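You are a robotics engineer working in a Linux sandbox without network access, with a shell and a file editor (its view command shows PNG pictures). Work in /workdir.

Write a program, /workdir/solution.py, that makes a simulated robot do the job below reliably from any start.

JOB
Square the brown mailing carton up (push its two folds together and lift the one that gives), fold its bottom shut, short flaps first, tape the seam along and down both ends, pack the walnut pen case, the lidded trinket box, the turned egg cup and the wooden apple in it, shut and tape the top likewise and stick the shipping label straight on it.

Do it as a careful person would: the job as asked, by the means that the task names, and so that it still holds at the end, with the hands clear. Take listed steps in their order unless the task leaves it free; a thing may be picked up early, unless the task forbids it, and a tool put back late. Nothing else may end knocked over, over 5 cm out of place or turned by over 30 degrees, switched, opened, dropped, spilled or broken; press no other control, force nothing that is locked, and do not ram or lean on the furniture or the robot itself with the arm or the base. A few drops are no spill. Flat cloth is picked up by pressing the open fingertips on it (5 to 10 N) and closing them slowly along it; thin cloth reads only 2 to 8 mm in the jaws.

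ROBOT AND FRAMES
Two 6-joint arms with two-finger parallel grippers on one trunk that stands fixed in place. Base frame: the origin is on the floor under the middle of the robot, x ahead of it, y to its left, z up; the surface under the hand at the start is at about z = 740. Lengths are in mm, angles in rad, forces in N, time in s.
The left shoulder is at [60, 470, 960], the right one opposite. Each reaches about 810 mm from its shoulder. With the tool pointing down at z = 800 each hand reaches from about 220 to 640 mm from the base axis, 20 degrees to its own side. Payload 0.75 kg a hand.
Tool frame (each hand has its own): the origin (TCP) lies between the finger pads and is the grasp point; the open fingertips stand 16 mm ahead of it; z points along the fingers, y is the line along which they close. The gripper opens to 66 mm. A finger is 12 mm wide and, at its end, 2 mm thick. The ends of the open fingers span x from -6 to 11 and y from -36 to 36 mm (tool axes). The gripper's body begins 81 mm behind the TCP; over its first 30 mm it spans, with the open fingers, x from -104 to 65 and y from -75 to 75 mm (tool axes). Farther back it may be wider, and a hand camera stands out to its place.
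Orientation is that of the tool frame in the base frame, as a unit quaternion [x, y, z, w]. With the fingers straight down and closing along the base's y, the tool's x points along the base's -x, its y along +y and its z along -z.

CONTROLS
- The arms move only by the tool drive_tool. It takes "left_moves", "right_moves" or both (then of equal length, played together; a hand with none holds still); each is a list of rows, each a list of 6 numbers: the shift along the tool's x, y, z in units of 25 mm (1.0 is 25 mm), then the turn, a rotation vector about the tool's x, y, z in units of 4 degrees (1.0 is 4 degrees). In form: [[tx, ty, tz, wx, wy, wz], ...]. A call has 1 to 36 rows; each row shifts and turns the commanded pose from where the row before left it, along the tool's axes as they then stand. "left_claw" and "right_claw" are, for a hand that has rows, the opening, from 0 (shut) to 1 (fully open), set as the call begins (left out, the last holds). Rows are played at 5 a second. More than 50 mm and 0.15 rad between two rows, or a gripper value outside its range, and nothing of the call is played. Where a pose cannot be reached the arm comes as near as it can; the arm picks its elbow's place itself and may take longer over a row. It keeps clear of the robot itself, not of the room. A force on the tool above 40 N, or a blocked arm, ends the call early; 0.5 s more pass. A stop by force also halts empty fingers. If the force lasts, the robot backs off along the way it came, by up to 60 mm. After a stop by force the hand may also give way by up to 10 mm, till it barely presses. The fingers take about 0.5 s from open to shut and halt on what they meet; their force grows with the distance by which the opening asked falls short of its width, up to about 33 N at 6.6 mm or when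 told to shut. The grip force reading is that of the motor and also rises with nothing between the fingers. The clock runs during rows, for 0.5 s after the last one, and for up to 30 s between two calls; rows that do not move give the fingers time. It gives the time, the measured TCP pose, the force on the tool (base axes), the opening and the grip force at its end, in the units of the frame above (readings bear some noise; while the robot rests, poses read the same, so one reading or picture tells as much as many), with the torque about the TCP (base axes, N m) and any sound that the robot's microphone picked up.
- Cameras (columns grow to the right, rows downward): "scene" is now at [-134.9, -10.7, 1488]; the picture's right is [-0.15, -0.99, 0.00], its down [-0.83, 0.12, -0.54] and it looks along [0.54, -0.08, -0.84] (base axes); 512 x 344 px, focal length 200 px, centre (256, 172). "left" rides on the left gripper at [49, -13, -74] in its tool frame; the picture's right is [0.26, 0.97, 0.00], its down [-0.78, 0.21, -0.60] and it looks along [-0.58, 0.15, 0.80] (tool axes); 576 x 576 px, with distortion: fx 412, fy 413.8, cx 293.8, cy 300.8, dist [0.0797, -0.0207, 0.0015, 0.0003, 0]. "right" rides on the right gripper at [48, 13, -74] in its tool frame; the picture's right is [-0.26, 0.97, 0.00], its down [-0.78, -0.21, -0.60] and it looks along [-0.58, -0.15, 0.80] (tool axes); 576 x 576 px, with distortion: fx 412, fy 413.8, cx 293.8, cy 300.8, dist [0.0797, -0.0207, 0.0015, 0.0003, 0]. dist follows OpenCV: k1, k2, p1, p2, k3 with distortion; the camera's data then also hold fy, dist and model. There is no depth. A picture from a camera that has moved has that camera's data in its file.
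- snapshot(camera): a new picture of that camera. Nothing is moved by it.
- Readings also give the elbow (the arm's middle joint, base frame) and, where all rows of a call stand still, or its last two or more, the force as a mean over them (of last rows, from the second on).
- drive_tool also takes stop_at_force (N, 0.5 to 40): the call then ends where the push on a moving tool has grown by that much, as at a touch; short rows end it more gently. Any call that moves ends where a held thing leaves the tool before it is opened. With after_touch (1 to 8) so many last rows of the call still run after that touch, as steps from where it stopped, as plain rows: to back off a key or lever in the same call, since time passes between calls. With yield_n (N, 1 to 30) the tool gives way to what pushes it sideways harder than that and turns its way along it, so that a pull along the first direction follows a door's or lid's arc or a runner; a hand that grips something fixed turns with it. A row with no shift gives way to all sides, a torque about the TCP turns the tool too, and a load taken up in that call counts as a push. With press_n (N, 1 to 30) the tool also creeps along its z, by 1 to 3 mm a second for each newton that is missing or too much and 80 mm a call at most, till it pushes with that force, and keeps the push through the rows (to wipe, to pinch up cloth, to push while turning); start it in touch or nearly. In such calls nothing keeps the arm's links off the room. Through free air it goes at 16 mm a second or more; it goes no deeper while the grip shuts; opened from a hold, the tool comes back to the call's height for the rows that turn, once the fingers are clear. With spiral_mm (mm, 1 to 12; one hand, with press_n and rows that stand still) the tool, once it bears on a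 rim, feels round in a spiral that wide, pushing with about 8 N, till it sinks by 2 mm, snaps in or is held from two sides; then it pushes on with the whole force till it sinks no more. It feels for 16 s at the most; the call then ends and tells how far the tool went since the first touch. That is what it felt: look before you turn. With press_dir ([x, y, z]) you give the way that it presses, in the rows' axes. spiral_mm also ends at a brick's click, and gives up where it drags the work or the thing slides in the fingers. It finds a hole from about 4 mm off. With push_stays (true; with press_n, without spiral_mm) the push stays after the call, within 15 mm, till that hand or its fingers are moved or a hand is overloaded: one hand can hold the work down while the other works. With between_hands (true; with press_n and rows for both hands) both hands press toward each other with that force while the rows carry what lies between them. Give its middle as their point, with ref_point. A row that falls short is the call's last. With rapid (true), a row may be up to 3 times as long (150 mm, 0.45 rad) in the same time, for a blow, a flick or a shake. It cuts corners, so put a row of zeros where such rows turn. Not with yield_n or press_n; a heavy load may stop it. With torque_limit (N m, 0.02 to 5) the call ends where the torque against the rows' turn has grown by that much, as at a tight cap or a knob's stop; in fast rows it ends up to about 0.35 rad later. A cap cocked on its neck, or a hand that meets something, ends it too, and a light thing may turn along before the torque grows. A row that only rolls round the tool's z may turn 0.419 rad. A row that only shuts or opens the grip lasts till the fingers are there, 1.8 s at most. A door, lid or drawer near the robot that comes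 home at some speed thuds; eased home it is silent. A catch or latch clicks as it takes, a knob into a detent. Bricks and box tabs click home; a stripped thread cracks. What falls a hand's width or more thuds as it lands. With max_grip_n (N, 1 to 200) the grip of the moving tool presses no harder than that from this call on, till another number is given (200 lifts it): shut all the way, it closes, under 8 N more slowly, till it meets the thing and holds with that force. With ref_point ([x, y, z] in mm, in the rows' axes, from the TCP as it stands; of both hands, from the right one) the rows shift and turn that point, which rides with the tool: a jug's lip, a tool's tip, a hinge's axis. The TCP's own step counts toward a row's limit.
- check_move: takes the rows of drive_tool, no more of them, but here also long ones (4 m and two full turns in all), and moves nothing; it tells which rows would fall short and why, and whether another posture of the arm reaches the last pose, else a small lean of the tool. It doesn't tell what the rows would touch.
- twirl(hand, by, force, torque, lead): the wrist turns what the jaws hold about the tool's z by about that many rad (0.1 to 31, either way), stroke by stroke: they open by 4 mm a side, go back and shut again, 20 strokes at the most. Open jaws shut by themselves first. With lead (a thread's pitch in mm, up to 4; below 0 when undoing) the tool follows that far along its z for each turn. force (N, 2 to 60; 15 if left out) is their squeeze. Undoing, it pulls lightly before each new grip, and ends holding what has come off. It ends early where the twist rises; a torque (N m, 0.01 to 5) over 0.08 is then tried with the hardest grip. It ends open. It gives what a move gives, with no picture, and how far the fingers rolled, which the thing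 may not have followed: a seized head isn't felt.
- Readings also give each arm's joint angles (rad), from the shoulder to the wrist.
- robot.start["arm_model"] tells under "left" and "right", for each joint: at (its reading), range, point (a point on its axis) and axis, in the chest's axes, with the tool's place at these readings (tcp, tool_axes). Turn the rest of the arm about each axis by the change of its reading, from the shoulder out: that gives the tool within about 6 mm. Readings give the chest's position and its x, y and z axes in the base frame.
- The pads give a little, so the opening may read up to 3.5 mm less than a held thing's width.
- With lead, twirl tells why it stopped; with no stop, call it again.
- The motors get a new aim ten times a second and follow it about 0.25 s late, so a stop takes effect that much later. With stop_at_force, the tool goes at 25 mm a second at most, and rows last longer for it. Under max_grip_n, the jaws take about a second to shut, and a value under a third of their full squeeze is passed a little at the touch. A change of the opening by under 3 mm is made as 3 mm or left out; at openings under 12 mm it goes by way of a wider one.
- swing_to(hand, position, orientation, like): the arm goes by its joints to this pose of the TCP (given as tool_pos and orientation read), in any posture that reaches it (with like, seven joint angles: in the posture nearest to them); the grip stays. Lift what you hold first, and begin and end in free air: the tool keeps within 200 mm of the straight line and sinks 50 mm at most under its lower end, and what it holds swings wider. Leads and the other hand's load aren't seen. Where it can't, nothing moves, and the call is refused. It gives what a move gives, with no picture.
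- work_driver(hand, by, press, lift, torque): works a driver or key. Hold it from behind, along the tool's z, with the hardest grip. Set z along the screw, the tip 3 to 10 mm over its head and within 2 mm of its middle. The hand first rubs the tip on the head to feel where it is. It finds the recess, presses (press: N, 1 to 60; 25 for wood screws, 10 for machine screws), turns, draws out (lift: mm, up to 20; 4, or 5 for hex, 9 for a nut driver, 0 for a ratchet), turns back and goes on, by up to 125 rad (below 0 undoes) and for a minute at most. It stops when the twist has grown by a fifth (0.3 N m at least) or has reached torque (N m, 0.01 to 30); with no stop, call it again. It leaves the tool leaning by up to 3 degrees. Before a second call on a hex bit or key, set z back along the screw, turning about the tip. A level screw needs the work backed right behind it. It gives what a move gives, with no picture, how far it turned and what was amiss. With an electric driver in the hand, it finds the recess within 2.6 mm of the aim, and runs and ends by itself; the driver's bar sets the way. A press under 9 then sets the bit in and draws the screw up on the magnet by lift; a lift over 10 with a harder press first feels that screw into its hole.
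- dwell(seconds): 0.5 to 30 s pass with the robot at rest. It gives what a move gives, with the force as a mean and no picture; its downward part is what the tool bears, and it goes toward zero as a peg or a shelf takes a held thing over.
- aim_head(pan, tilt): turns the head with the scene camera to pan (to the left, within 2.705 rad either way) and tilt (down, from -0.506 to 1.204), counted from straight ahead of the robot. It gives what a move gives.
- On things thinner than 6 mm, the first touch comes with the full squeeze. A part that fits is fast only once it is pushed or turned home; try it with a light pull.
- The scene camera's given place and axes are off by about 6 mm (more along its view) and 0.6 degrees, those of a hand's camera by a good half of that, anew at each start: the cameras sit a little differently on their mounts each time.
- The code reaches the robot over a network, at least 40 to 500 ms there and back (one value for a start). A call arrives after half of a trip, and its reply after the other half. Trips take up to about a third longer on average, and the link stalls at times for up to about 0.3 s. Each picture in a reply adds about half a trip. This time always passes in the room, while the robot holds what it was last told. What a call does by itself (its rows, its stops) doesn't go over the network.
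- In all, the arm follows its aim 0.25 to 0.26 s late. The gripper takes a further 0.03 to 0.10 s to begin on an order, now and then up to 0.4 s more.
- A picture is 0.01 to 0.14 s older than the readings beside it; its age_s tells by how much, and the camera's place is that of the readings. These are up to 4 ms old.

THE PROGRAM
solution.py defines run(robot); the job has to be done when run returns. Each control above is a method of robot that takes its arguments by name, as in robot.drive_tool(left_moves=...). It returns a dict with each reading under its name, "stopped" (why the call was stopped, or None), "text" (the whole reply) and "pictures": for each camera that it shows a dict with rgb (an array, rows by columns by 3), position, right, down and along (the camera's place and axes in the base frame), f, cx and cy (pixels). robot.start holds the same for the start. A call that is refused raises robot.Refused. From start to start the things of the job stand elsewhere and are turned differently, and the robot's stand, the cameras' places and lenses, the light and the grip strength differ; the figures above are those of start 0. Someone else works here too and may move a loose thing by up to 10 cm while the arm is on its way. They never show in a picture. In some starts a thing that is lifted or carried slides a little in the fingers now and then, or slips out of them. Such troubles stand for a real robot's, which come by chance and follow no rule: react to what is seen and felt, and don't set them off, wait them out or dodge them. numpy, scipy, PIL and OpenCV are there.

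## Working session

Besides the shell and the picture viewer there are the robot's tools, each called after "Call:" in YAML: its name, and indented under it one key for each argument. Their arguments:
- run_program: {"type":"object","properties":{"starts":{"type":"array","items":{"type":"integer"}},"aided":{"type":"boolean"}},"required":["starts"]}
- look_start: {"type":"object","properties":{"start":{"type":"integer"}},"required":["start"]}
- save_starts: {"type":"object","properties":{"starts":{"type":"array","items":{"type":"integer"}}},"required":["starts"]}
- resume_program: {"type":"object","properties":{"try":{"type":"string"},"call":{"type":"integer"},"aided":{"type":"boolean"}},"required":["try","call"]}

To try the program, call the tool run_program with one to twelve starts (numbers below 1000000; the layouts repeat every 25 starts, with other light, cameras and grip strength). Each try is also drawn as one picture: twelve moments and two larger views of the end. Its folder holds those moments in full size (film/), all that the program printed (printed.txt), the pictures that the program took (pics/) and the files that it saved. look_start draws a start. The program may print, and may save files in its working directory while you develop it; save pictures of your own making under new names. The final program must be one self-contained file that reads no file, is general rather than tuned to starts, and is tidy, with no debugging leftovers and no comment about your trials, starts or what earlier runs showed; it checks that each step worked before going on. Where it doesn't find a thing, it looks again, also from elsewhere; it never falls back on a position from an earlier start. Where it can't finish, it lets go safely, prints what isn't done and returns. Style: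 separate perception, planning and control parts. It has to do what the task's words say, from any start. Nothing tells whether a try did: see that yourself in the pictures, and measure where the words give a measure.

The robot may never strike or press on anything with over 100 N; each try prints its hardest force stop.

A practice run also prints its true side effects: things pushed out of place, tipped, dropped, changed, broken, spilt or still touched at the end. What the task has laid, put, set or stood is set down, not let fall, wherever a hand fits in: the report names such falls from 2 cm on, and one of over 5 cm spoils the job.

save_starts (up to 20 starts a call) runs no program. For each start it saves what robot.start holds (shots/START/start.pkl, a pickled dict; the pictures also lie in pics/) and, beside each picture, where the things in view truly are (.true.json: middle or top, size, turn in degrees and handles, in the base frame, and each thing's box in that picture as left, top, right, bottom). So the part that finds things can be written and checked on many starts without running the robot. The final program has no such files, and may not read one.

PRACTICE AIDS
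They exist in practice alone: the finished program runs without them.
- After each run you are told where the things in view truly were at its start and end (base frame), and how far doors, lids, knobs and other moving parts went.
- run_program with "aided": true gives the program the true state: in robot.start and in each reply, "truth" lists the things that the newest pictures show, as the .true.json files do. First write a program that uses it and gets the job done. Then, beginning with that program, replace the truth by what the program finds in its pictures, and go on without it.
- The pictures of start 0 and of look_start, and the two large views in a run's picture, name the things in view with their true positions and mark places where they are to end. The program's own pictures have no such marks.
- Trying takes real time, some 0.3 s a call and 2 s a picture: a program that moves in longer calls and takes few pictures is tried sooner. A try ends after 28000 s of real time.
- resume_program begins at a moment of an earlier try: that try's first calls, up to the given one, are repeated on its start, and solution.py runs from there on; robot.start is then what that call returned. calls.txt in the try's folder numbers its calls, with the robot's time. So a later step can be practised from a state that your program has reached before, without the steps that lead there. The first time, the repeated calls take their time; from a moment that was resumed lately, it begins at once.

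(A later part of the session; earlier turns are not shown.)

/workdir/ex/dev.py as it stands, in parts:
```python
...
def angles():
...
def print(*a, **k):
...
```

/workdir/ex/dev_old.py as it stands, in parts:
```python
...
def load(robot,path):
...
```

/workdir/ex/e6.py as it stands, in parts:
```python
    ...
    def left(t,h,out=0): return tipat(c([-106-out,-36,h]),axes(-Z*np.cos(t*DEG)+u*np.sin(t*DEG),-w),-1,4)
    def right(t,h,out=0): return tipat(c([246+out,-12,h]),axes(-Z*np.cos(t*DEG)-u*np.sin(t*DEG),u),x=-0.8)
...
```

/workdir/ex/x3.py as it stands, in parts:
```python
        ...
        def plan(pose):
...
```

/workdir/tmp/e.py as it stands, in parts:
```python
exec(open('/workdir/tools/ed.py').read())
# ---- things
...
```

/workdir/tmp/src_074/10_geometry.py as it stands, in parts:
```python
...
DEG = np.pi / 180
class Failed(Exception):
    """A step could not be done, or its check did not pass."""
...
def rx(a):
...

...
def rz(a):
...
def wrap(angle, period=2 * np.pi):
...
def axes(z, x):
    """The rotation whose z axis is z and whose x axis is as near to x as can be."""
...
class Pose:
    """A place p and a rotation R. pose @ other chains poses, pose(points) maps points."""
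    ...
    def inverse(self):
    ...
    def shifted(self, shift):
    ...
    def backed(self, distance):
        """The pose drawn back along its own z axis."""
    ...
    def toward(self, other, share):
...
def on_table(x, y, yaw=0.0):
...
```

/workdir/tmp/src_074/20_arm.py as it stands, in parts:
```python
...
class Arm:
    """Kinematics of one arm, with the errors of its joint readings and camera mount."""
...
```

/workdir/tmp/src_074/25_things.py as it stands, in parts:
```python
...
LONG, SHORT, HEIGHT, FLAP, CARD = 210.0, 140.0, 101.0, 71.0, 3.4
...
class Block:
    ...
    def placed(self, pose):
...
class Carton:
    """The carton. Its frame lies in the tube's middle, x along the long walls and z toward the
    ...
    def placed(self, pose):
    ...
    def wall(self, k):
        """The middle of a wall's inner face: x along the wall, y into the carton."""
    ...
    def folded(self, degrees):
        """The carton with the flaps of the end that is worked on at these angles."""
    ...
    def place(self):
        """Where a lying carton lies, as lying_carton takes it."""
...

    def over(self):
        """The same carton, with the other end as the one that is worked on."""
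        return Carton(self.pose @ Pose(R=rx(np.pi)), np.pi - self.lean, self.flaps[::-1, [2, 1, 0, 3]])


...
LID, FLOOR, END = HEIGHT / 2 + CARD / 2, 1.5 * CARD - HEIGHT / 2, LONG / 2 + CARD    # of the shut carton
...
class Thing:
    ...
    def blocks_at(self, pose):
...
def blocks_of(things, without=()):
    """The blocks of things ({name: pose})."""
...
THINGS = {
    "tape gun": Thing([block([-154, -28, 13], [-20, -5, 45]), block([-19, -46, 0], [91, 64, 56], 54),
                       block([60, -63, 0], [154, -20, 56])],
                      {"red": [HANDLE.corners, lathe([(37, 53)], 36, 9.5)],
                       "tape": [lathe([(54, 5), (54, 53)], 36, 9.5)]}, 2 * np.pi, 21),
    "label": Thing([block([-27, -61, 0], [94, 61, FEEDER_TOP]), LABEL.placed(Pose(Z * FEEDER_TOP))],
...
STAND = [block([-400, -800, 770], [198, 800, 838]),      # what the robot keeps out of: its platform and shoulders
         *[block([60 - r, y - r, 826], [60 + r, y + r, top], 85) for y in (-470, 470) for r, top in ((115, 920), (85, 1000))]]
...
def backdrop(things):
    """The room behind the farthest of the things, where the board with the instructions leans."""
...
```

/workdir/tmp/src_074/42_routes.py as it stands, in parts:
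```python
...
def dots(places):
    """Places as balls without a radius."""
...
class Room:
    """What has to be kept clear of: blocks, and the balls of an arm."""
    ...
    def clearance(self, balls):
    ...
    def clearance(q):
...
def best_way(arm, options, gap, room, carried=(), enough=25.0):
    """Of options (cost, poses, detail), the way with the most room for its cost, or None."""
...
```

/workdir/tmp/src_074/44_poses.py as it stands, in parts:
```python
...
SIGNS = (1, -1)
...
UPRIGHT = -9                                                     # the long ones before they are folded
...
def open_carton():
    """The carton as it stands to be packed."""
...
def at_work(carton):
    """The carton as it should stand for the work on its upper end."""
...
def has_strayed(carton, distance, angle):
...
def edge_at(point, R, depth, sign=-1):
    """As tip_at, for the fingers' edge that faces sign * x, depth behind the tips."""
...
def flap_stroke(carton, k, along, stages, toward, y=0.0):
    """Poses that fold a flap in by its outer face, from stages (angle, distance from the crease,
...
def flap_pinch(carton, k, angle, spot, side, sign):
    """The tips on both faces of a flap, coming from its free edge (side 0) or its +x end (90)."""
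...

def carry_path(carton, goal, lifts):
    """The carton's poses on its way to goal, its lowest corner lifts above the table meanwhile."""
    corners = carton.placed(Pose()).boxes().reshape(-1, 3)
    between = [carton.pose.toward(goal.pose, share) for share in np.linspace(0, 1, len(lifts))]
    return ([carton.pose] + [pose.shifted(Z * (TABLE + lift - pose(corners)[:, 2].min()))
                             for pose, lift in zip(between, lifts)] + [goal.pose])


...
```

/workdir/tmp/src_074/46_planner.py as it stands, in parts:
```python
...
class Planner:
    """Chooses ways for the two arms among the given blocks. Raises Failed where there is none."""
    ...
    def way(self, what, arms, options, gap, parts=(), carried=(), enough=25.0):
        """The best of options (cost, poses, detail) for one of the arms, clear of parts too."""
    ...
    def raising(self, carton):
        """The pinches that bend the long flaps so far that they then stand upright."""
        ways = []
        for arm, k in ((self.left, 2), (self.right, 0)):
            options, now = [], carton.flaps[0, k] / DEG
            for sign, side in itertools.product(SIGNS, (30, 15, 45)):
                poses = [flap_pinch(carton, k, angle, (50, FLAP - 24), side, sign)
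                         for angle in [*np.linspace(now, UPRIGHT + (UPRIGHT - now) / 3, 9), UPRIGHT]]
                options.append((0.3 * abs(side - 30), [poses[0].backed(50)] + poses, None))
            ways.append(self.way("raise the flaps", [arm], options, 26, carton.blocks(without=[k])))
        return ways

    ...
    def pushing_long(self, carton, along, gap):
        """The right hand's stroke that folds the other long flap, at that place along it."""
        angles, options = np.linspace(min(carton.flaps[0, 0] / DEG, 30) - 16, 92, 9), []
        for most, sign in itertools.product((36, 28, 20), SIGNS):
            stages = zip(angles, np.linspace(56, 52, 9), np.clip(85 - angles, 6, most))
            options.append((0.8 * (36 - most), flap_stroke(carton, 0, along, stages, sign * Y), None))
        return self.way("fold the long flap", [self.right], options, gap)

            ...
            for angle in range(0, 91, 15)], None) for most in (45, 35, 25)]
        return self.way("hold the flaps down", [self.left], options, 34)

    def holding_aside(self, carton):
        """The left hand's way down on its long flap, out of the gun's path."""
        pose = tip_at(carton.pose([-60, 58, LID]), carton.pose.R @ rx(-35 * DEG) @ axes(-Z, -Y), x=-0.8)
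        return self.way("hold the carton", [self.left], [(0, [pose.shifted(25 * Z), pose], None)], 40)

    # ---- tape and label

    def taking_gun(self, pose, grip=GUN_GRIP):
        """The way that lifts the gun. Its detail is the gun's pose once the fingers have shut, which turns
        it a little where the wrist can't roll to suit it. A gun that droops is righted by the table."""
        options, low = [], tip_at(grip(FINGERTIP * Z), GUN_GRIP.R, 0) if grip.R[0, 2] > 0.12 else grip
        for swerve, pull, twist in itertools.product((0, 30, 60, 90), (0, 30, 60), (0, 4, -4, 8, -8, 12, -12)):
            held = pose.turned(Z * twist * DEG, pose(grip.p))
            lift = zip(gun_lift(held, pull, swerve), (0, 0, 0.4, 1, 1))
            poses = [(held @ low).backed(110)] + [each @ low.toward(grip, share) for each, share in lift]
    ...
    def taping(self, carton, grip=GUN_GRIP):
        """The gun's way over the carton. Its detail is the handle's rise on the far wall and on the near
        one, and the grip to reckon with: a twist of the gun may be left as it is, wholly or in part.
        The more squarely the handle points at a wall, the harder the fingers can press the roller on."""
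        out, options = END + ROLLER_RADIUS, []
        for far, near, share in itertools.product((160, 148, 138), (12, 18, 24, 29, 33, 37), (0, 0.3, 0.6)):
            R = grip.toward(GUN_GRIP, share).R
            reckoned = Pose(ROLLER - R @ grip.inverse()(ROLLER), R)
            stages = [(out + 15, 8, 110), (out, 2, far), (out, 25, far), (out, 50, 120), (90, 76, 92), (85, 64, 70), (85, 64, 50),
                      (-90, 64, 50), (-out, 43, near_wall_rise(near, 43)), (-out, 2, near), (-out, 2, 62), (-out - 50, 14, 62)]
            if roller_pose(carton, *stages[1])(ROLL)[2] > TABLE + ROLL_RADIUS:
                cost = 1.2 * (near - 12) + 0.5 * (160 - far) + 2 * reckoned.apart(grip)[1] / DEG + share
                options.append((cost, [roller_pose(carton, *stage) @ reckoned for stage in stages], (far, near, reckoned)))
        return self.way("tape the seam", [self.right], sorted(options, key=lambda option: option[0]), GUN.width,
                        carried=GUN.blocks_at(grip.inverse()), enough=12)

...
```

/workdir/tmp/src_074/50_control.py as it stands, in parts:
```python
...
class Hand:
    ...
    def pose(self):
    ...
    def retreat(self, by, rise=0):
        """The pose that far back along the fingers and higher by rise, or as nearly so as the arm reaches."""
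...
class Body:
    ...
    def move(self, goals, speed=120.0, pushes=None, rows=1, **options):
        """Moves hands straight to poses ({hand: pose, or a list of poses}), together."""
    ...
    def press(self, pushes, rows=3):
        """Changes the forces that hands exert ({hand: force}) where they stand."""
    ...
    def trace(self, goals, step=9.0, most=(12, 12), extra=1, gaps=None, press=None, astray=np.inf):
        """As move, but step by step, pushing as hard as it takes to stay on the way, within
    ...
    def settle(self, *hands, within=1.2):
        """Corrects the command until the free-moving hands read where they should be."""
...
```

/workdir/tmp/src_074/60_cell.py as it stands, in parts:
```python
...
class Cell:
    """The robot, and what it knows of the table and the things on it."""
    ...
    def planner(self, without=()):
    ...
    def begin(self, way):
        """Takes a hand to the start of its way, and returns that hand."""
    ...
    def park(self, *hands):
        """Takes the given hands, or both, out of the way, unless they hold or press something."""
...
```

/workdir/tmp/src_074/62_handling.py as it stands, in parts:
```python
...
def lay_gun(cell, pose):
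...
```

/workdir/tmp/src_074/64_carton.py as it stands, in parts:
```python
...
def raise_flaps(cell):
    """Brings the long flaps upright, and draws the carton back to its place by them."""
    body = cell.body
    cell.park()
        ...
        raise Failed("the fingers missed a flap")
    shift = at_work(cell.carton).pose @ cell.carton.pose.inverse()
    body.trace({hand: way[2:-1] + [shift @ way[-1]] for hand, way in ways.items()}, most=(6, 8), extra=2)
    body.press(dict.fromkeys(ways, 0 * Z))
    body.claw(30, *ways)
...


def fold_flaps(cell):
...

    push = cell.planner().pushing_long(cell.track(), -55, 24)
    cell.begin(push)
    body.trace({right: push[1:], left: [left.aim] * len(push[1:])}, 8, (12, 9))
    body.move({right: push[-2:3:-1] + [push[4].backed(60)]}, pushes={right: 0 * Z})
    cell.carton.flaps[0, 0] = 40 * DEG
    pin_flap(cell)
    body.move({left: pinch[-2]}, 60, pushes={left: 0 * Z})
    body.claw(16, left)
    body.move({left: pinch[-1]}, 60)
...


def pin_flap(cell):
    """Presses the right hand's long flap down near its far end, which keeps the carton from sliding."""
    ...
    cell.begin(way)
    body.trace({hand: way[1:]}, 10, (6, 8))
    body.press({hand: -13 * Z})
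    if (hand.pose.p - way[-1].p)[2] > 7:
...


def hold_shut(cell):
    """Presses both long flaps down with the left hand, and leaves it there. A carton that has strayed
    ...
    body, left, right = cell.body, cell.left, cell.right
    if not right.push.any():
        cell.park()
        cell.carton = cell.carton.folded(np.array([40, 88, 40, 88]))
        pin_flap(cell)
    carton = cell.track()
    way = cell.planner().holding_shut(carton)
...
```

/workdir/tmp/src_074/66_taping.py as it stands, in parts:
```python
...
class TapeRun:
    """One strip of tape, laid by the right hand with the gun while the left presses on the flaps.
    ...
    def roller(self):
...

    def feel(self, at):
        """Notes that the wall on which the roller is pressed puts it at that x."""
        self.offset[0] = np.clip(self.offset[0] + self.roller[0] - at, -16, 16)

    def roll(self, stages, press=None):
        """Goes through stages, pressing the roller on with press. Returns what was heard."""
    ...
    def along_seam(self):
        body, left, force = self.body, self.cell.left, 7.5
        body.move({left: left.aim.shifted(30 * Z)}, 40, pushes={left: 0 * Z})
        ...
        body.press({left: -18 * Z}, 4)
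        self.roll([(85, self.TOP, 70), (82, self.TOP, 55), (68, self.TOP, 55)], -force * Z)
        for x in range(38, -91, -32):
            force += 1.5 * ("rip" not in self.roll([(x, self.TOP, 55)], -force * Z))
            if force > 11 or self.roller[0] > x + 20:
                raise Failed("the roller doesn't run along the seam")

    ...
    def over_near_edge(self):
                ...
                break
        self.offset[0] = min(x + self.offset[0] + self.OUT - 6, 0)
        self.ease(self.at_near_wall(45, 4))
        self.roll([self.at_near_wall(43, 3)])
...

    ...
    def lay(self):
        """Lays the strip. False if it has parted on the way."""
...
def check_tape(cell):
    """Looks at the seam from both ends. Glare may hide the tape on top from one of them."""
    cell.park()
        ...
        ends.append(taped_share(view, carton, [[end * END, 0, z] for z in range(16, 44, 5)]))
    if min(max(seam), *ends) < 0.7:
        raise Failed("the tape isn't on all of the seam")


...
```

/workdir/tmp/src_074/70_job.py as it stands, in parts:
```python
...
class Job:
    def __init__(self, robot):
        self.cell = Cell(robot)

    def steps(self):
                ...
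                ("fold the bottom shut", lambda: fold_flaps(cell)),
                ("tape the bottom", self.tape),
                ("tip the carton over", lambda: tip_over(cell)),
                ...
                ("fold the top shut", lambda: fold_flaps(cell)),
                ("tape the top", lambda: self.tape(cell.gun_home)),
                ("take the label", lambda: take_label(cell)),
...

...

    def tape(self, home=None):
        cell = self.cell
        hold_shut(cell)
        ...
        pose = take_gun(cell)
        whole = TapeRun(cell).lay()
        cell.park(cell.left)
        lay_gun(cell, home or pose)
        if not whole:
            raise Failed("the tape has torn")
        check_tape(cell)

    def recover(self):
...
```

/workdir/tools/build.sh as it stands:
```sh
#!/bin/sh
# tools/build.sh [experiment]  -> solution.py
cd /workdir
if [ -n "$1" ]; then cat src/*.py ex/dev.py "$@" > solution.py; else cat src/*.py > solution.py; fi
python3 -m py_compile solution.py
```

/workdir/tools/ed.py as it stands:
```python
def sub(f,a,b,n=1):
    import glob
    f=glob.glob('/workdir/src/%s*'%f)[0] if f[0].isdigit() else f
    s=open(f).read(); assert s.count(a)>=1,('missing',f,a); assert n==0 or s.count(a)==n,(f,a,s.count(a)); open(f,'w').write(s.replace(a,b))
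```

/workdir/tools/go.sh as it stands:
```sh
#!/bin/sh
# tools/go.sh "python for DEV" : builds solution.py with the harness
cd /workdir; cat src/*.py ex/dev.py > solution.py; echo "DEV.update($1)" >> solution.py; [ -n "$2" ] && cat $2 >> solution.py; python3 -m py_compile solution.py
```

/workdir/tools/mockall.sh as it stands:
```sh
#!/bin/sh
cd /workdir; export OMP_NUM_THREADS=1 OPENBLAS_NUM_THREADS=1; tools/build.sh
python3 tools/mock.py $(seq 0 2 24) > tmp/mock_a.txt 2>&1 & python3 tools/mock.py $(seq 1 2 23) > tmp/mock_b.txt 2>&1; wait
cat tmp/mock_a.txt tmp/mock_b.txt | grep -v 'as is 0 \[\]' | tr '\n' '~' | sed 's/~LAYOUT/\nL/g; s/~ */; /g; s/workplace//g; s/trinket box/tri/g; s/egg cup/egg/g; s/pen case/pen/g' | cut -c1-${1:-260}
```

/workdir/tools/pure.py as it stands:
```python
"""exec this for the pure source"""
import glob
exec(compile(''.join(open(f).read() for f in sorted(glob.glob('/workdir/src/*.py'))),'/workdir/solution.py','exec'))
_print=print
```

```bash
cd /workdir && cat > tmp/e1.py <<'EOF'
exec(open('/workdir/tools/ed.py').read())
# 1: left gives way
sub('46','''        """The right hand's stroke that folds the other long flap, at that place along it."""''',
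'''        """The right hand's stroke that folds the other long flap, at that place along it. Its detail is the flap's angles."""''')
sub('46','flap_stroke(carton, 0, along, stages, sign * Y), None))','flap_stroke(carton, 0, along, stages, sign * Y), angles))')
sub('64','''    push = cell.planner().pushing_long(cell.track(), -55, 24)
    cell.begin(push)
    body.trace({right: push[1:], left: [left.aim] * len(push[1:])}, 8, (12, 9))
    body.move({right: push[-2:3:-1] + [push[4].backed(60)]}, pushes={right: 0 * Z})
    cell.carton.flaps[0, 0] = 40 * DEG
    pin_flap(cell)
    body.move({left: pinch[-2]}, 60, pushes={left: 0 * Z})
''','''    def making_way(angles):    # the left fingers lift their flap as the other one passes these angles
        return {left: [pinch[-3].toward(pinch[-2], np.clip((angle - 35) / 25, 0, 1)) for angle in angles]}

    push, holding = cell.planner().pushing_long(cell.track(), -55, 24), left.push
    cell.begin(push)
    body.trace({right: push[1:], **making_way(push.detail[1:])}, 8, (12, 9))
    body.move({right: push[-2:3:-1] + [push[4].backed(60)], **making_way([*push.detail[-2:3:-1], 0])},
              pushes={right: 0 * Z, left: holding})
    cell.carton.flaps[0, 0] = 40 * DEG
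    pin_flap(cell, making_way)
    body.press({left: 0 * Z})
''')
sub('64','def pin_flap(cell):','def pin_flap(cell, making_way=lambda angles: {}):')
sub('64','    body.trace({hand: way[1:]}, 10, (6, 8))\n','    body.trace({hand: way[1:], **making_way(way.detail[1:])}, 10, (6, 8))\n')
# 2: re-centring is planned
sub('46','''        """The pinches that bend the long flaps so far that they then stand upright."""''',
'''        """The pinches that bend the long flaps so far that they then stand upright, and draw the carton to its place."""''')
sub('46','''                poses = [flap_pinch(carton, k, angle, (50, FLAP - 24), side, sign)
                         for angle in [*np.linspace(now, UPRIGHT + (UPRIGHT - now) / 3, 9), UPRIGHT]]
''','''                stages = [(carton, angle) for angle in np.linspace(now, UPRIGHT + (UPRIGHT - now) / 3, 9)]
                poses = [flap_pinch(each, k, angle, (50, FLAP - 24), side, sign) for each, angle in stages + [(at_work(carton), UPRIGHT)]]
''')
sub('64','''    shift = at_work(cell.carton).pose @ cell.carton.pose.inverse()
    body.trace({hand: way[2:-1] + [shift @ way[-1]] for hand, way in ways.items()}, most=(6, 8), extra=2)
''','''    body.trace({hand: way[2:] for hand, way in ways.items()}, most=(6, 8), extra=2)
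''')
# 3: more force on top
sub('66','''    def feel(self, at):
        """Notes that the wall on which the roller is pressed puts it at that x."""
        self.offset[0] = np.clip(self.offset[0] + self.roller[0] - at, -16, 16)
''','''    def feel(self, at, axis=0, most=16):
        """Notes that the face on which the roller is pressed puts it at that place on the axis."""
        self.offset[axis] = np.clip(self.offset[axis] + self.roller[axis] - at, -most, most)
''')
sub('66','self.cell.left, 7.5','self.cell.left, 9.5')
sub('66','''        self.roll([(85, self.TOP, 70), (82, self.TOP, 55), (68, self.TOP, 55)], -force * Z)
        for x in range(38, -91, -32):
            force += 1.5 * ("rip" not in self.roll([(x, self.TOP, 55)], -force * Z))
            if force > 11 or self.roller[0] > x + 20:
''','''        self.roll([(85, self.TOP, 78), (82, self.TOP, 68), (68, self.TOP, 68)], -force * Z)
        for x, rise in zip(range(38, -91, -32), (68, 68, 68, 64, 58)):
            self.feel(self.TOP, 2, 8)
            force += 1.5 * ("rip" not in self.roll([(x, self.TOP, rise)], -force * Z))
            if force > 13 or self.roller[0] > x + 20:
''')
sub('66','''        self.offset[0] = min(x + self.offset[0] + self.OUT - 6, 0)
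''','''        self.offset = X * min(x + self.offset[0] + self.OUT - 6, 0)
''')
sub('46','''(90, 76, 92), (85, 64, 70), (85, 64, 50),
                      (-90, 64, 50), (-out''','''(90, 76, 92), (85, 64, 68), (-26, 64, 68),
                      (-90, 64, 58), (-out''')
# 4: turning round
sub('25','''    def over(self):''','''    def reversed(self):
        """The same carton, with x toward its other end."""
        return Carton(self.pose @ Pose(R=rz(np.pi)), self.lean, self.flaps[:, [2, 3, 0, 1]])

    def over(self):''')
sub('44','''def carry_path(''','''def behind_corner(carton, k, way, tilt, sign, off=0):
    """The shut fingers' edge on the top of a wall, at the end where a push turns the carton that way (1 is to the left)."""
    along, top = (SHORT / 2 - 20, LID - CARD) if k % 2 else (LONG / 2 - 20, LID)
    return carton.wall(k) @ edge_at(np.array([way * along, -CARD - off, top]), rx(tilt * DEG) @ axes(-Z, sign * Y), 22, sign)


def carry_path(''')
sub('46','''    # ---- tape and label
''','''    def turning(self, carton):
        """The two hands' ways that turn the shut carton toward its place by opposite corners, as far as they
        reach. Their detail is the carton as it then stands."""
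        room, home, plans = Room(self.blocks), at_work(carton).pose, []
        middle = max((home.p - back * X for back in (0, 8, 16, 24)), key=lambda p: min(room.clearance(dots([p])), 138))
        turn_left = wrap(home.yaw - carton.pose.yaw)
        ways_round = [turn_left] + [turn_left - np.copysign(2 * np.pi, turn_left)] * int(abs(turn_left) > 160 * DEG)
        for whole, most, first in itertools.product(ways_round, (95, 70, 45, 25), range(4)):
            by, ways = np.clip(whole, -most * DEG, most * DEG), []
            track = [carton.placed(carton.pose.toward(Pose(middle, rz(by) @ carton.pose.R), share)) for share in np.linspace(0, 1, 8)]
            stages = [(track[0], 10), *[(each, 0) for each in track[1:]], (track[-1], 10)]
            for arm, k in ((self.left, first), (self.right, (first + 2) % 4)):
                options = []
                for tilt, sign in itertools.product((0, 15, -15), SIGNS):
                    poses = [behind_corner(each, k, np.sign(by), tilt, sign, off) for each, off in stages]
                    options.append((0.1 * abs(tilt), [poses[0].shifted(45 * Z)] + poses + [poses[-1].shifted(45 * Z)], track[-1]))
                ways.append(best_way(arm, options, 0, room, enough=15))
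                if not ways[-1]:
                    break
            if all(ways) and min(map(ball_gap, ways[0].balls, ways[1].balls)) > 15:
                plans.append((min(way.merit for way in ways) + 0.3 * abs(by) / DEG, ways))
        if not plans:
            raise Failed("there is no room or reach to turn the carton")
        return max(plans, key=lambda plan: plan[0])[1]

    # ---- tape and label
''')
sub('64','''def hold_shut(cell):''','''def turn_round(cell):
    """Turns the shut carton, stroke by stroke, till it stands as it should for the work on it."""
    body = cell.body
    for _ in range(6):
        cell.park()
        if not has_strayed(cell.track(), np.inf, 8):
            return
        ways = {cell.begin(way): way for way in cell.planner().turning(cell.carton)}
        body.move({hand: way[1] for hand, way in ways.items()}, 60)
        body.settle(*ways)
        body.trace({hand: way[2:-2] for hand, way in ways.items()}, 16, (6, 6))
        cell.carton = ways[cell.left].detail
        body.move({hand: way[-2:] for hand, way in ways.items()}, 60, pushes=dict.fromkeys(ways, 0 * Z))
    raise Failed("the carton doesn't turn")


def hold_shut(cell):''')
sub('64','''    if not right.push.any():
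        cell.park()
''','''    if not right.push.any():
        if has_strayed(cell.carton, np.inf, 20):
            turn_round(cell)
        cell.park()
''')
sub('66','''    """Looks at the seam from both ends. Glare may hide the tape on top from one of them."""''',
'''    """Looks at the seam from both ends. Glare may hide the tape on top from one of them. The roller
    can be pressed harder on the far end, so a near end that is still bare is to become the far one."""''')
sub('66','''    if min(max(seam), *ends) < 0.7:
''','''    if ends[0] < 0.7 <= ends[1]:
        cell.carton = carton.reversed()
    if min(max(seam), *ends) < 0.7:
''')
sub('70','''        self.cell = Cell(robot)
''','''        self.cell, self.whole_strips = Cell(robot), {"bottom": 0, "top": 0}
''')
sub('70','("tape the bottom", self.tape)','("tape the bottom", lambda: self.tape("bottom"))')
sub('70','lambda: self.tape(cell.gun_home))','lambda: self.tape("top"))')
sub('70','''    def tape(self, home=None):
''','''    def tape(self, side):
''')
sub('70','''        whole = TapeRun(cell).lay()
        cell.park(cell.left)
        lay_gun(cell, home or pose)
        if not whole:
            raise Failed("the tape has torn")
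        check_tape(cell)
''','''        self.whole_strips[side] += TapeRun(cell).lay()
        cell.park(cell.left)
        lay_gun(cell, cell.gun_home if side == "top" else pose)
        check_tape(cell)
        if not self.whole_strips[side]:
            raise Failed("the tape has torn")
''')
EOF
python3 tmp/e1.py
cat > tmp/t1.py <<'EOF'
exec(open('/workdir/tools/pure.py').read())
import pickle,time
L=pickle.load(open('/workdir/tmp/lay2.pkl','rb'))
l,r=Arm('left'),Arm('right')
for s in range(25):
    T={n:on_table(*v) for n,v in L[s]['things'].items() if n in('label','tape gun')}
    P=Planner(l,r,STAND+[backdrop({n:on_table(*v) for n,v in L[s]['things'].items()})]+blocks_of(T))
    c=at_work(open_carton()).folded(90).reversed(); out=[]; t=time.process_time()
    d=[round(Room(THINGS[n].blocks_at(T[n])).clearance(dots([c.pose.p]))) for n in T]
    try:
        for i in range(6):
            if not has_strayed(c,np.inf,8): break
            w=P.turning(c); out.append((round(wrap(w[0].detail.pose.yaw-c.pose.yaw)/DEG),round(w[0].room),round(w[1].room),round(w[0].cost/.1),round(w[1].cost/.1))); c=w[0].detail
    except Failed as e: out.append(str(e))
    print(s,d,out,c.pose.p[:2].round(),'%.0fs'%(time.process_time()-t),flush=True)
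EOF
OMP_NUM_THREADS=1 python3 tmp/t1.py
```

```text
0 [444, 190] [(-95, 12, 57, 0, 15), (-25, 56, 60, 15, 0), (-60, 36, 57, 0, 15)] [388. -83.] 0s
1 [404, 254] [(-95, 12, 57, 0, 15), (-25, 56, 60, 15, 0), (-60, 36, 57, 0, 15)] [388. -83.] 0s
2 [375, 215] [(-95, 12, 57, 0, 15), (-25, 56, 60, 15, 0), (-60, 36, 57, 0, 15)] [388. -83.] 0s
3 [289, 231] [(-95, 12, 57, 0, 15), (-25, 56, 60, 15, 0), (-60, 36, 57, 0, 15)] [388. -83.] 0s
4 [380, 209] [(-95, 12, 57, 0, 15), (-25, 56, 60, 15, 0), (-60, 36, 57, 0, 15)] [388. -83.] 0s
5 [433, 136] [(95, 14, 17, 0, 15), (85, 37, 57, 0, 0)] [380. -83.] 0s
6 [380, 209] [(-95, 12, 57, 0, 15), (-25, 56, 60, 15, 0), (-60, 36, 57, 0, 15)] [388. -83.] 0s
7 [441, 121] [(95, 22, 14, 0, 0), (85, 24, 46, 0, 0)] [364. -83.] 0s
8 [338, 194] [(-95, 12, 57, 0, 15), (-25, 56, 60, 15, 0), (-60, 36, 57, 0, 15)] [388. -83.] 0s
9 [382, 250] [(-95, 12, 57, 0, 15), (-25, 56, 60, 15, 0), (-60, 36, 57, 0, 15)] [388. -83.] 0s
10 [337, 166] [(-95, 12, 47, 0, 15), (-25, 56, 60, 15, 0), (-60, 36, 57, 0, 15)] [388. -83.] 0s
11 [519, 146] [(-95, 12, 31, 0, 15), (-25, 56, 60, 15, 0), (-60, 36, 34, 0, 15)] [388. -83.] 0s
12 [386, 297] [(-95, 12, 57, 0, 15), (-25, 56, 60, 15, 0), (-60, 36, 57, 0, 15)] [388. -83.] 0s
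13 [332, 191] [(-95, 12, 57, 0, 15), (-25, 56, 60, 15, 0), (-60, 36, 57, 0, 15)] [388. -83.] 0s
14 [388, 279] [(-95, 12, 57, 0, 15), (-25, 56, 60, 15, 0), (-60, 36, 57, 0, 15)] [388. -83.] 0s
15 [326, 245] [(-95, 12, 57, 0, 15), (-25, 56, 60, 15, 0), (-60, 36, 57, 0, 15)] [388. -83.] 0s
16 [498, 165] [(-95, 12, 39, 0, 15), (-25, 56, 60, 15, 0), (-60, 36, 43, 0, 15)] [388. -83.] 0s
17 [449, 234] [(-95, 12, 57, 0, 15), (-25, 56, 60, 15, 0), (-60, 36, 57, 0, 15)] [388. -83.] 0s
18 [339, 206] [(-95, 12, 57, 0, 15), (-25, 56, 60, 15, 0), (-60, 36, 57, 0, 15)] [388. -83.] 0s
19 [247, 306] [(-95, 12, 57, 0, 15), (-25, 56, 60, 15, 0), (-60, 36, 57, 0, 15)] [388. -83.] 0s
20 [399, 209] [(-95, 12, 57, 0, 15), (-25, 56, 60, 15, 0), (-60, 36, 57, 0, 15)] [388. -83.] 0s
21 [380, 249] [(-95, 12, 57, 0, 15), (-25, 56, 60, 15, 0), (-60, 36, 57, 0, 15)] [388. -83.] 0s
22 [281, 154] [(-95, 12, 57, 0, 15), (-25, 22, 60, 15, 0), (-60, 36, 57, 0, 15)] [388. -83.] 0s
23 [342, 166] [(-95, 12, 54, 0, 15), (-25, 56, 60, 15, 0), (-60, 36, 57, 0, 15)] [388. -83.] 0s
24 [384, 209] [(-95, 12, 57, 0, 15), (-25, 56, 60, 15, 0), (-60, 36, 57, 0, 15)] [388. -83.] 0s
```

```bash
cd /workdir && cat >> tools/mock_more.py <<'EOF'
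if os.environ.get('TURN'):
    _ct=check_tape
    def check_tape(cell):
        _ct(cell)
        if cell.packed and not hasattr(cell,'turned'):
            cell.turned=1; cell.carton=cell.carton.reversed(); print('   turning'); hold_shut(cell); cell.body.press({cell.left:0*Z}); cell.body.move({cell.left:cell.left.retreat(90)}); cell.park()
EOF
TURN=1 tools/mockall.sh 200
```

```text
LAYOUT 0;  [(428, -185, -87)] ['tri', 'apple', 'pen', 'egg'] 7s; turning; OK calls 721 pics 149 t 1331 cpu 21
L 2;  [(420, -61, -96), (390, -140, -96)] ['apple', 'egg'] 6s; rake (14, 35, -25); rake (14, 35, -25); turning; OK calls 744 pics 169 t 1356 cpu 26
L 4;  as is 0 ['tri', 'apple', 'egg'] 1s; rake (21, 35, -55); rake (21, 35, -55); turning; OK calls 715 pics 149 t 1335 cpu 15
L 6;  as is 0 ['tri', 'apple', 'egg'] 1s; turning; OK calls 731 pics 166 t 1351 cpu 19
L 8;  [(389, -164, -83), (390, -110, -83)] ['tri', 'apple', 'pen', 'egg'] 3s; turning; OK calls 727 pics 152 t 1321 cpu 17
L 10;  [(390, -110, -80)] ['tri', 'apple'] 1s; turning; OK calls 708 pics 151 t 1297 cpu 15
L 12;  [(416, -96, -87)] ['apple', 'egg'] 1s; rake (23, 35, -40); rake (23, 35, -40); turning; OK calls 745 pics 172 t 1387 cpu 19
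L 14;  as is 0 ['tri', 'apple', 'egg'] 1s; rake (26, 35, -40); rake (26, 35, -40); turning; OK calls 720 pics 155 t 1338 cpu 18
L 16;  [(397, -251, -80)] ['tri', 'apple', 'pen', 'egg'] 3s; turning; OK calls 715 pics 149 t 1314 cpu 18
L 18;  [(364, -152, -98), (378, -140, -98)] ['tri', 'apple', 'pen', 'egg'] 4s; turning; OK calls 756 pics 168 t 1423 cpu 32
L 20;  as is 0 ['tri', 'apple', 'pen', 'egg'] 1s; turning; OK calls 705 pics 146 t 1304 cpu 15
L 22;  [(390, -215, -89)] ['tape gun', 'tri', 'apple', 'pen', 'egg'] 9s; HIT right fixture -1 lay_gun:2327<put_aside:2396; HIT right fixture -5 lay_gun:2331<put_aside:2396; HIT right fixture 0 take_gu
L 24;  as is 0 ['tri', 'apple', 'egg'] 1s; HIT right label -7 move_item:2283<<genexpr>:2389; HIT right label -5 begin:2083<put_down:2289; turning; OK calls 710 pics 154 t 1326 cpu 18
L 1;  [(409, -176, -87)] ['tri', 'apple', 'pen', 'egg'] 6s; turning; OK calls 748 pics 165 t 1397 cpu 28
L 3;  [(370, -106, -80), (390, -155, -80)] ['tape gun', 'apple', 'egg'] 11s; rake (14, 25, -25); rake (14, 25, -25); turning; OK calls 744 pics 161 t 1378 cpu 30
L 5;  [(393, -197, -82)] ['tri', 'apple', 'pen'] 4s; turning; OK calls 695 pics 144 t 1259 cpu 20
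L 7;  [(385, -261, -84), (390, -200, -84)] ['tri', 'apple', 'pen', 'egg'] 7s; turning; OK calls 720 pics 149 t 1309 cpu 22
L 9;  [(390, -170, -95)] ['tri', 'apple', 'egg'] 4s; turning; OK calls 717 pics 153 t 1330 cpu 20
L 11;  [(417, -290, -80), (402, -200, -80)] ['tri', 'apple', 'pen', 'egg'] 6s; turning; OK calls 731 pics 152 t 1348 cpu 23
L 13;  [(402, -140, -94)] ['tri', 'apple', 'egg'] 3s; rake (6, 52, -55); rake (6, 52, -55); turning; OK calls 735 pics 162 t 1373 cpu 21
L 15;  [(382, -118, -90)] ['tri', 'apple', 'pen', 'egg'] 4s; turning; OK calls 715 pics 149 t 1306 cpu 23
L 17;  as is 0 ['tri', 'apple', 'pen'] 1s; turning; OK calls 694 pics 144 t 1277 cpu 15
L 19;  [(414, -200, -82)] ['tri', 'egg'] 1s; rake (24, 45, -25); rake (24, 45, -25); turning; OK calls 758 pics 172 t 1408 cpu 22
L 21;  as is 0 ['tri', 'apple', 'egg'] 1s; rake (20, 35, -25); rake (20, 35, -25); turning; OK calls 719 pics 155 t 1338 cpu 17
L 23;  [(392, -139, -91), (402, -110, -91)] ['apple', 'pen', 'egg'] 4s; turning; OK calls 714 pics 150 t 1301 cpu 18; 
```

```bash
cd /workdir && tools/go.sh "tries=4" && rm -rf tmp/src_076 && cp -r src tmp/src_076
```

```text
(no output)
```

Call:
run_program:
  starts: [8,0,1,2,11,13]
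  aided: true

```text
start 8: the program ran to its end; ended at 2343 s after 1249 calls; force stops 0; side effects: none; picture: runs/076_start8/film.png
truly, at the start (base frame, mm): brown mailing carton middle [381.0, -166.0, 742.0], turned -73.0 degrees; walnut pen case middle [608.0, -129.0, 753.0], turned -177.0 degrees; brown mailing carton inside top [338.0, -179.0, 813.0], turned -73.0 degrees; lidded trinket box middle [348.0, 94.0, 761.0], turned 77.0 degrees; turned egg cup middle [297.0, 12.0, 761.0], turned -122.0 degrees; wooden apple middle [465.0, 20.0, 760.0], turned 117.0 degrees; shipping label middle [610.0, 31.0, 815.0], turned -84.0 degrees; brown mailing carton back bottom flap middle [338.0, -325.0, 751.0], turned to 0.0 degrees (shut 90.0, open 0.0); brown mailing carton front bottom flap middle [298.0, -191.0, 742.0], turned to 0.0 degrees (shut 90.0, open 0.0); brown mailing carton back wall middle [421.0, -300.0, 751.0], turned to 178.0 degrees (shut 90.0, open 0.0); brown mailing carton left bottom flap middle [292.0, -156.0, 748.0], turned to 0.0 degrees (shut 90.0, open 0.0); brown mailing carton left wall middle [371.0, -132.0, 748.0], turned to 2.0 degrees (shut 90.0, open 0.0); brown mailing carton left top flap middle [450.0, -109.0, 748.0], turned to 0.0 degrees (shut 90.0, open 0.0); brown mailing carton back top flap middle [504.0, -275.0, 751.0], turned to 0.0 degrees (shut 90.0, open 0.0); brown mailing carton front top flap middle [464.0, -141.0, 742.0], turned to 0.0 degrees (shut 90.0, open 0.0); label feeder middle [643.0, 34.0, 777.0], turned -84.0 degrees
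truly, at the end (base frame, mm): brown mailing carton middle [335.0, -138.0, 792.0], turned 137.0 degrees; shipping label middle [358.0, -114.0, 845.0], turned -133.0 degrees; red tape gun middle [426.0, -497.0, 769.0], turned 15.0 degrees
truly, parts that move: brown mailing carton back bottom flap turns from 90 (shut) to 0 (open) degrees: 0 at the start, 0 to 90.2 on the way, 90 at the end; brown mailing carton front bottom flap turns from 90 (shut) to 0 (open) degrees: 0 at the start, 0 to 90.3 on the way, 90 at the end; brown mailing carton back wall turns from 90 (shut) to 0 (open) degrees: 178 at the start, 45 to 178 on the way, 89.9 at the end; brown mailing carton left bottom flap turns from 90 (shut) to 0 (open) degrees: 0 at the start, -0.5 to 92.6 on the way, 89.7 at the end; brown mailing carton left wall turns from 90 (shut) to 0 (open) degrees: 2 at the start, 2 to 135 on the way, 90.1 at the end; brown mailing carton left top flap turns from 90 (shut) to 0 (open) degrees: 0 at the start, 0 to 102.6 on the way, 89.7 at the end; brown mailing carton back top flap turns from 90 (shut) to 0 (open) degrees: 0 at the start, -121.6 to 90.3 on the way, 90 at the end; brown mailing carton front top flap turns from 90 (shut) to 0 (open) degrees: 0 at the start, -116.2 to 90.2 on the way, 90 at the end
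Trouble with the step 'make room': the pen case has been moved.
failed at call 54
Trouble with the step 'tape the bottom': the carton isn't as it should be.
failed at call 370
Trouble with the step 'tape the top': the tape isn't on all of the seam.
failed at call 967
ended at call 1249

start 0: the program ran to its end; ended at 1670 s after 985 calls; force stops 0; side effects: none; picture: runs/076_start0/film.png
truly, at the start (base frame, mm): walnut pen case middle [636.0, -228.0, 753.0], turned 27.0 degrees; brown mailing carton inside top [409.0, -170.0, 813.0], turned -115.0 degrees; lidded trinket box middle [300.0, 0.0, 761.0], turned -50.0 degrees; turned egg cup middle [515.0, -1.0, 761.0], turned 166.0 degrees; wooden apple middle [427.0, 49.0, 760.0], turned -76.0 degrees; shipping label middle [596.0, 50.0, 815.0], turned -96.0 degrees; brown mailing carton left bottom flap middle [389.0, -123.0, 748.0], turned to 0.0 degrees (shut 90.0, open 0.0); brown mailing carton front bottom flap middle [371.0, -153.0, 742.0], turned to 0.0 degrees (shut 90.0, open 0.0); brown mailing carton back bottom flap middle [312.0, -280.0, 751.0], turned to 0.0 degrees (shut 90.0, open 0.0); brown mailing carton back wall middle [390.0, -316.0, 751.0], turned to 178.0 degrees (shut 90.0, open 0.0); brown mailing carton left wall middle [464.0, -157.0, 748.0], turned to 2.0 degrees (shut 90.0, open 0.0); label feeder middle [629.0, 46.0, 777.0], turned -96.0 degrees; brown mailing carton back top flap middle [468.0, -353.0, 751.0], turned to 0.0 degrees (shut 90.0, open 0.0); brown mailing carton front top flap middle [527.0, -226.0, 742.0], turned to 0.0 degrees (shut 90.0, open 0.0); brown mailing carton left top flap middle [539.0, -192.0, 748.0], turned to 0.0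 degrees (shut 90.0, open 0.0)
truly, at the end (base frame, mm): brown mailing carton middle [445.0, -24.0, 792.0], turned -48.0 degrees; shipping label middle [420.0, -46.0, 845.0], turned -137.0 degrees
truly, parts that move: brown mailing carton left bottom flap turns from 90 (shut) to 0 (open) degrees: 0 at the start, 0 to 93.5 on the way, 89.7 at the end; brown mailing carton front bottom flap turns from 90 (shut) to 0 (open) degrees: 0 at the start, -3.6 to 90.3 on the way, 90 at the end; brown mailing carton back bottom flap turns from 90 (shut) to 0 (open) degrees: 0 at the start, -1.7 to 90.3 on the way, 90.1 at the end; brown mailing carton back wall turns from 90 (shut) to 0 (open) degrees: 178 at the start, 45 to 178 on the way, 90 at the end; brown mailing carton left wall turns from 90 (shut) to 0 (open) degrees: 2 at the start, 2 to 135 on the way, 90 at the end; brown mailing carton back top flap turns from 90 (shut) to 0 (open) degrees: 0 at the start, -121.5 to 90.3 on the way, 90.2 at the end; brown mailing carton front top flap turns from 90 (shut) to 0 (open) degrees: 0 at the start, -117.7 to 90.3 on the way, 90.2 at the end; brown mailing carton left top flap turns from 90 (shut) to 0 (open) degrees: 0 at the start, 0 to 100.2 on the way, 89.9 at the end
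ended at call 985

start 1: the program ran to its end; ended at 2478 s after 1463 calls; force stops 0; side effects: none; picture: runs/076_start1/film.png
truly, at the start (base frame, mm): brown mailing carton middle [393.0, -180.0, 742.0], turned -66.0 degrees; walnut pen case middle [486.0, 65.0, 753.0], turned -18.0 degrees; brown mailing carton inside top [352.0, -198.0, 813.0], turned -66.0 degrees; lidded trinket box middle [303.0, 81.0, 761.0], turned -113.0 degrees; turned egg cup middle [611.0, -51.0, 761.0], turned 85.0 degrees; wooden apple middle [428.0, 153.0, 760.0], turned -6.0 degrees; shipping label middle [649.0, 86.0, 815.0], turned -80.0 degrees; brown mailing carton back wall middle [450.0, -308.0, 751.0], turned to 178.0 degrees (shut 90.0, open 0.0); brown mailing carton back top flap middle [529.0, -273.0, 751.0], turned to 0.0 degrees (shut 90.0, open 0.0); brown mailing carton back bottom flap middle [371.0, -343.0, 751.0], turned to 0.0 degrees (shut 90.0, open 0.0); brown mailing carton left wall middle [379.0, -148.0, 748.0], turned to 2.0 degrees (shut 90.0, open 0.0); brown mailing carton front top flap middle [472.0, -145.0, 742.0], turned to 0.0 degrees (shut 90.0, open 0.0); brown mailing carton front bottom flap middle [314.0, -215.0, 742.0], turned to 0.0 degrees (shut 90.0, open 0.0); brown mailing carton left top flap middle [454.0, -115.0, 748.0], turned to 0.0 degrees (shut 90.0, open 0.0); brown mailing carton left bottom flap middle [304.0, -181.0, 748.0], turned to 0.0 degrees (shut 90.0, open 0.0); red tape gun middle [477.0, -533.0, 769.0], turned -2.0 degrees
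truly, at the end (base frame, mm): brown mailing carton middle [339.0, -134.0, 792.0], turned 135.0 degrees; shipping label middle [413.0, -61.0, 845.0], turned -134.0 degrees
truly, parts that move: brown mailing carton back wall turns from 90 (shut) to 0 (open) degrees: 178 at the start, 45 to 178 on the way, 90 at the end; brown mailing carton back top flap turns from 90 (shut) to 0 (open) degrees: 0 at the start, -121.6 to 90.4 on the way, 90.2 at the end; brown mailing carton back bottom flap turns from 90 (shut) to 0 (open) degrees: 0 at the start, 0 to 90.3 on the way, 90 at the end; brown mailing carton left wall turns from 90 (shut) to 0 (open) degrees: 2 at the start, 2 to 135 on the way, 90 at the end; brown mailing carton front top flap turns from 90 (shut) to 0 (open) degrees: 0 at the start, -117.6 to 90.3 on the way, 90.1 at the end; brown mailing carton front bottom flap turns from 90 (shut) to 0 (open) degrees: 0 at the start, -0.2 to 90.4 on the way, 90 at the end; brown mailing carton left top flap turns from 90 (shut) to 0 (open) degrees: 0 at the start, 0 to 98.4 on the way, 89.9 at the end; brown mailing carton left bottom flap turns from 90 (shut) to 0 (open) degrees: 0 at the start, 0 to 94.4 on the way, 89.7 at the end
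Trouble with the step 'make room': the pen case has been moved.
failed at call 187
Trouble with the step 'tape the bottom': the carton isn't as it should be.
failed at call 391
Trouble with the step 'tape the top': the tape isn't on all of the seam.
failed at call 1017
Trouble with the step 'tape the top': the blade doesn't cut the tape.
failed at call 1229
ended at call 1463

start 2: the program ran to its end; ended at 1751 s after 1058 calls; force stops 0; side effects: none; picture: runs/076_start2/film.png
truly, at the start (base frame, mm): brown mailing carton middle [427.0, -62.0, 742.0], turned -106.0 degrees; walnut pen case middle [642.0, -150.0, 753.0], turned -83.0 degrees; brown mailing carton inside top [384.0, -50.0, 813.0], turned -106.0 degrees; lidded trinket box middle [454.0, 193.0, 761.0], turned 31.0 degrees; turned egg cup middle [445.0, 114.0, 761.0], turned 172.0 degrees; wooden apple middle [282.0, 46.0, 760.0], turned -121.0 degrees; shipping label middle [599.0, 88.0, 815.0], turned -76.0 degrees; brown mailing carton back bottom flap middle [305.0, -172.0, 751.0], turned to 0.0 degrees (shut 90.0, open 0.0); brown mailing carton back wall middle [388.0, -197.0, 751.0], turned to 178.0 degrees (shut 90.0, open 0.0); brown mailing carton front bottom flap middle [344.0, -38.0, 742.0], turned to 0.0 degrees (shut 90.0, open 0.0); brown mailing carton left bottom flap middle [358.0, -6.0, 748.0], turned to 0.0 degrees (shut 90.0, open 0.0); brown mailing carton left wall middle [437.0, -29.0, 748.0], turned to 2.0 degrees (shut 90.0, open 0.0); brown mailing carton back top flap middle [471.0, -221.0, 751.0], turned to 0.0 degrees (shut 90.0, open 0.0); brown mailing carton front top flap middle [510.0, -87.0, 742.0], turned to 0.0 degrees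 (shut 90.0, open 0.0); brown mailing carton left top flap middle [516.0, -52.0, 748.0], turned to 0.0 degrees (shut 90.0, open 0.0); label feeder middle [631.0, 96.0, 777.0], turned -76.0 degrees
truly, at the end (base frame, mm): brown mailing carton middle [434.0, -32.0, 792.0], turned -47.0 degrees; shipping label middle [409.0, -57.0, 845.0], turned -137.0 degrees; red tape gun middle [439.0, -520.0, 769.0], turned 0.0 degrees
truly, parts that move: brown mailing carton back bottom flap turns from 90 (shut) to 0 (open) degrees: 0 at the start, -0.1 to 90.3 on the way, 90 at the end; brown mailing carton back wall turns from 90 (shut) to 0 (open) degrees: 178 at the start, 45 to 178 on the way, 89.8 at the end; brown mailing carton front bottom flap turns from 90 (shut) to 0 (open) degrees: 0 at the start, -1.1 to 90.3 on the way, 90 at the end; brown mailing carton left bottom flap turns from 90 (shut) to 0 (open) degrees: 0 at the start, 0 to 92.5 on the way, 89.7 at the end; brown mailing carton left wall turns from 90 (shut) to 0 (open) degrees: 2 at the start, 2 to 135 on the way, 90.2 at the end; brown mailing carton back top flap turns from 90 (shut) to 0 (open) degrees: 0 at the start, -123.3 to 90.3 on the way, 90.2 at the end; brown mailing carton front top flap turns from 90 (shut) to 0 (open) degrees: 0 at the start, -115 to 90.3 on the way, 90.3 at the end; brown mailing carton left top flap turns from 90 (shut) to 0 (open) degrees: 0 at the start, 0 to 100.6 on the way, 89.9 at the end
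Trouble with the step 'make room': the trinket box has been moved.
failed at call 183
ended at call 1058

start 11: the program ran to its end; ended at 1847 s after 997 calls; force stops 0; side effects: none; picture: runs/076_start11/film.png
truly, at the start (base frame, mm): walnut pen case middle [630.0, -247.0, 753.0], turned -169.0 degrees; brown mailing carton inside top [368.0, -306.0, 813.0], turned -71.0 degrees; lidded trinket box middle [427.0, -101.0, 761.0], turned -133.0 degrees; turned egg cup middle [299.0, -24.0, 761.0], turned 43.0 degrees; wooden apple middle [432.0, 25.0, 760.0], turned -91.0 degrees; shipping label middle [574.0, -9.0, 815.0], turned -86.0 degrees; brown mailing carton back bottom flap middle [375.0, -452.0, 751.0], turned to 0.0 degrees (shut 90.0, open 0.0); brown mailing carton back wall middle [457.0, -423.0, 751.0], turned to 178.0 degrees (shut 90.0, open 0.0); brown mailing carton front bottom flap middle [329.0, -320.0, 742.0], turned to 0.0 degrees (shut 90.0, open 0.0); brown mailing carton left bottom flap middle [321.0, -286.0, 748.0], turned to 0.0 degrees (shut 90.0, open 0.0); brown mailing carton back top flap middle [538.0, -395.0, 751.0], turned to 0.0 degrees (shut 90.0, open 0.0); brown mailing carton left wall middle [398.0, -258.0, 748.0], turned to 2.0 degrees (shut 90.0, open 0.0); brown mailing carton front top flap middle [492.0, -263.0, 742.0], turned to 0.0 degrees (shut 90.0, open 0.0); brown mailing carton left top flap middle [476.0, -231.0, 748.0], turned to 0.0 degrees (shut 90.0, open 0.0); vane hub middle [650.0, 465.0, 753.0], turned -90.0 degrees; red tape gun middle [482.0, -658.0, 769.0], turned 11.0 degrees
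truly, at the end (base frame, mm): brown mailing carton middle [442.0, -29.0, 792.0], turned -48.0 degrees; shipping label middle [415.0, -53.0, 845.0], turned -138.0 degrees
truly, parts that move: brown mailing carton back bottom flap turns from 90 (shut) to 0 (open) degrees: 0 at the start, -1 to 90.3 on the way, 90.1 at the end; brown mailing carton back wall turns from 90 (shut) to 0 (open) degrees: 178 at the start, 45 to 178 on the way, 89.8 at the end; brown mailing carton front bottom flap turns from 90 (shut) to 0 (open) degrees: 0 at the start, -2.1 to 90.3 on the way, 90 at the end; brown mailing carton left bottom flap turns from 90 (shut) to 0 (open) degrees: 0 at the start, -0.3 to 93.4 on the way, 89.7 at the end; brown mailing carton back top flap turns from 90 (shut) to 0 (open) degrees: 0 at the start, -121.4 to 90.3 on the way, 90.2 at the end; brown mailing carton left wall turns from 90 (shut) to 0 (open) degrees: 2 at the start, 2 to 135 on the way, 90.2 at the end; brown mailing carton front top flap turns from 90 (shut) to 0 (open) degrees: 0 at the start, -107.2 to 90.3 on the way, 90.2 at the end; brown mailing carton left top flap turns from 90 (shut) to 0 (open) degrees: 0 at the start, 0 to 94.9 on the way, 89.9 at the end
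ended at call 997

start 13: the program ran to its end; ended at 1743 s after 997 calls; force stops 0; side effects: none; picture: runs/076_start13/film.png
truly, at the start (base frame, mm): brown mailing carton middle [434.0, -127.0, 742.0], turned -94.0 degrees; walnut pen case middle [669.0, -128.0, 753.0], turned -63.0 degrees; brown mailing carton inside top [390.0, -124.0, 813.0], turned -94.0 degrees; lidded trinket box middle [380.0, 60.0, 761.0], turned 75.0 degrees; turned egg cup middle [386.0, 141.0, 761.0], turned 141.0 degrees; wooden apple middle [456.0, 30.0, 760.0], turned -93.0 degrees; shipping label middle [593.0, 45.0, 815.0], turned -66.0 degrees; brown mailing carton back bottom flap middle [338.0, -261.0, 751.0], turned to 0.0 degrees (shut 90.0, open 0.0); brown mailing carton back wall middle [424.0, -267.0, 751.0], turned to 178.0 degrees (shut 90.0, open 0.0); brown mailing carton front bottom flap middle [348.0, -121.0, 742.0], turned to 0.0 degrees (shut 90.0, open 0.0); brown mailing carton left bottom flap middle [354.0, -87.0, 748.0], turned to 0.0 degrees (shut 90.0, open 0.0); brown mailing carton left wall middle [437.0, -92.0, 748.0], turned to 2.0 degrees (shut 90.0, open 0.0); brown mailing carton back top flap middle [511.0, -273.0, 751.0], turned to 0.0 degrees (shut 90.0, open 0.0); brown mailing carton front top flap middle [520.0, -134.0, 742.0], turned to 0.0 degrees (shut 90.0, open 0.0); brown mailing carton left top flap middle [519.0, -98.0, 748.0], turned to 0.0 degrees (shut 90.0, open 0.0); red tape gun middle [470.0, -467.0, 769.0], turned 10.0 degrees
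truly, at the end (base frame, mm): brown mailing carton middle [431.0, -40.0, 792.0], turned -50.0 degrees; shipping label middle [401.0, -69.0, 845.0], turned -140.0 degrees
truly, parts that move: brown mailing carton back bottom flap turns from 90 (shut) to 0 (open) degrees: 0 at the start, 0 to 90.3 on the way, 90 at the end; brown mailing carton back wall turns from 90 (shut) to 0 (open) degrees: 178 at the start, 45 to 178 on the way, 90 at the end; brown mailing carton front bottom flap turns from 90 (shut) to 0 (open) degrees: 0 at the start, -0.5 to 90.3 on the way, 90 at the end; brown mailing carton left bottom flap turns from 90 (shut) to 0 (open) degrees: 0 at the start, 0 to 93.2 on the way, 89.7 at the end; brown mailing carton left wall turns from 90 (shut) to 0 (open) degrees: 2 at the start, 2 to 135 on the way, 90 at the end; brown mailing carton back top flap turns from 90 (shut) to 0 (open) degrees: 0 at the start, -120.2 to 90.3 on the way, 90.2 at the end; brown mailing carton front top flap turns from 90 (shut) to 0 (open) degrees: 0 at the start, -114.9 to 90.3 on the way, 90.2 at the end; brown mailing carton left top flap turns from 90 (shut) to 0 (open) degrees: 0 at the start, 0 to 93.8 on the way, 89.9 at the end
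Trouble with the step 'make room': a move was stopped (stopped in row 3 (right hand): the held thing left the tool; the commanded pose is now the measured one).
failed at call 64
ended at call 997
```

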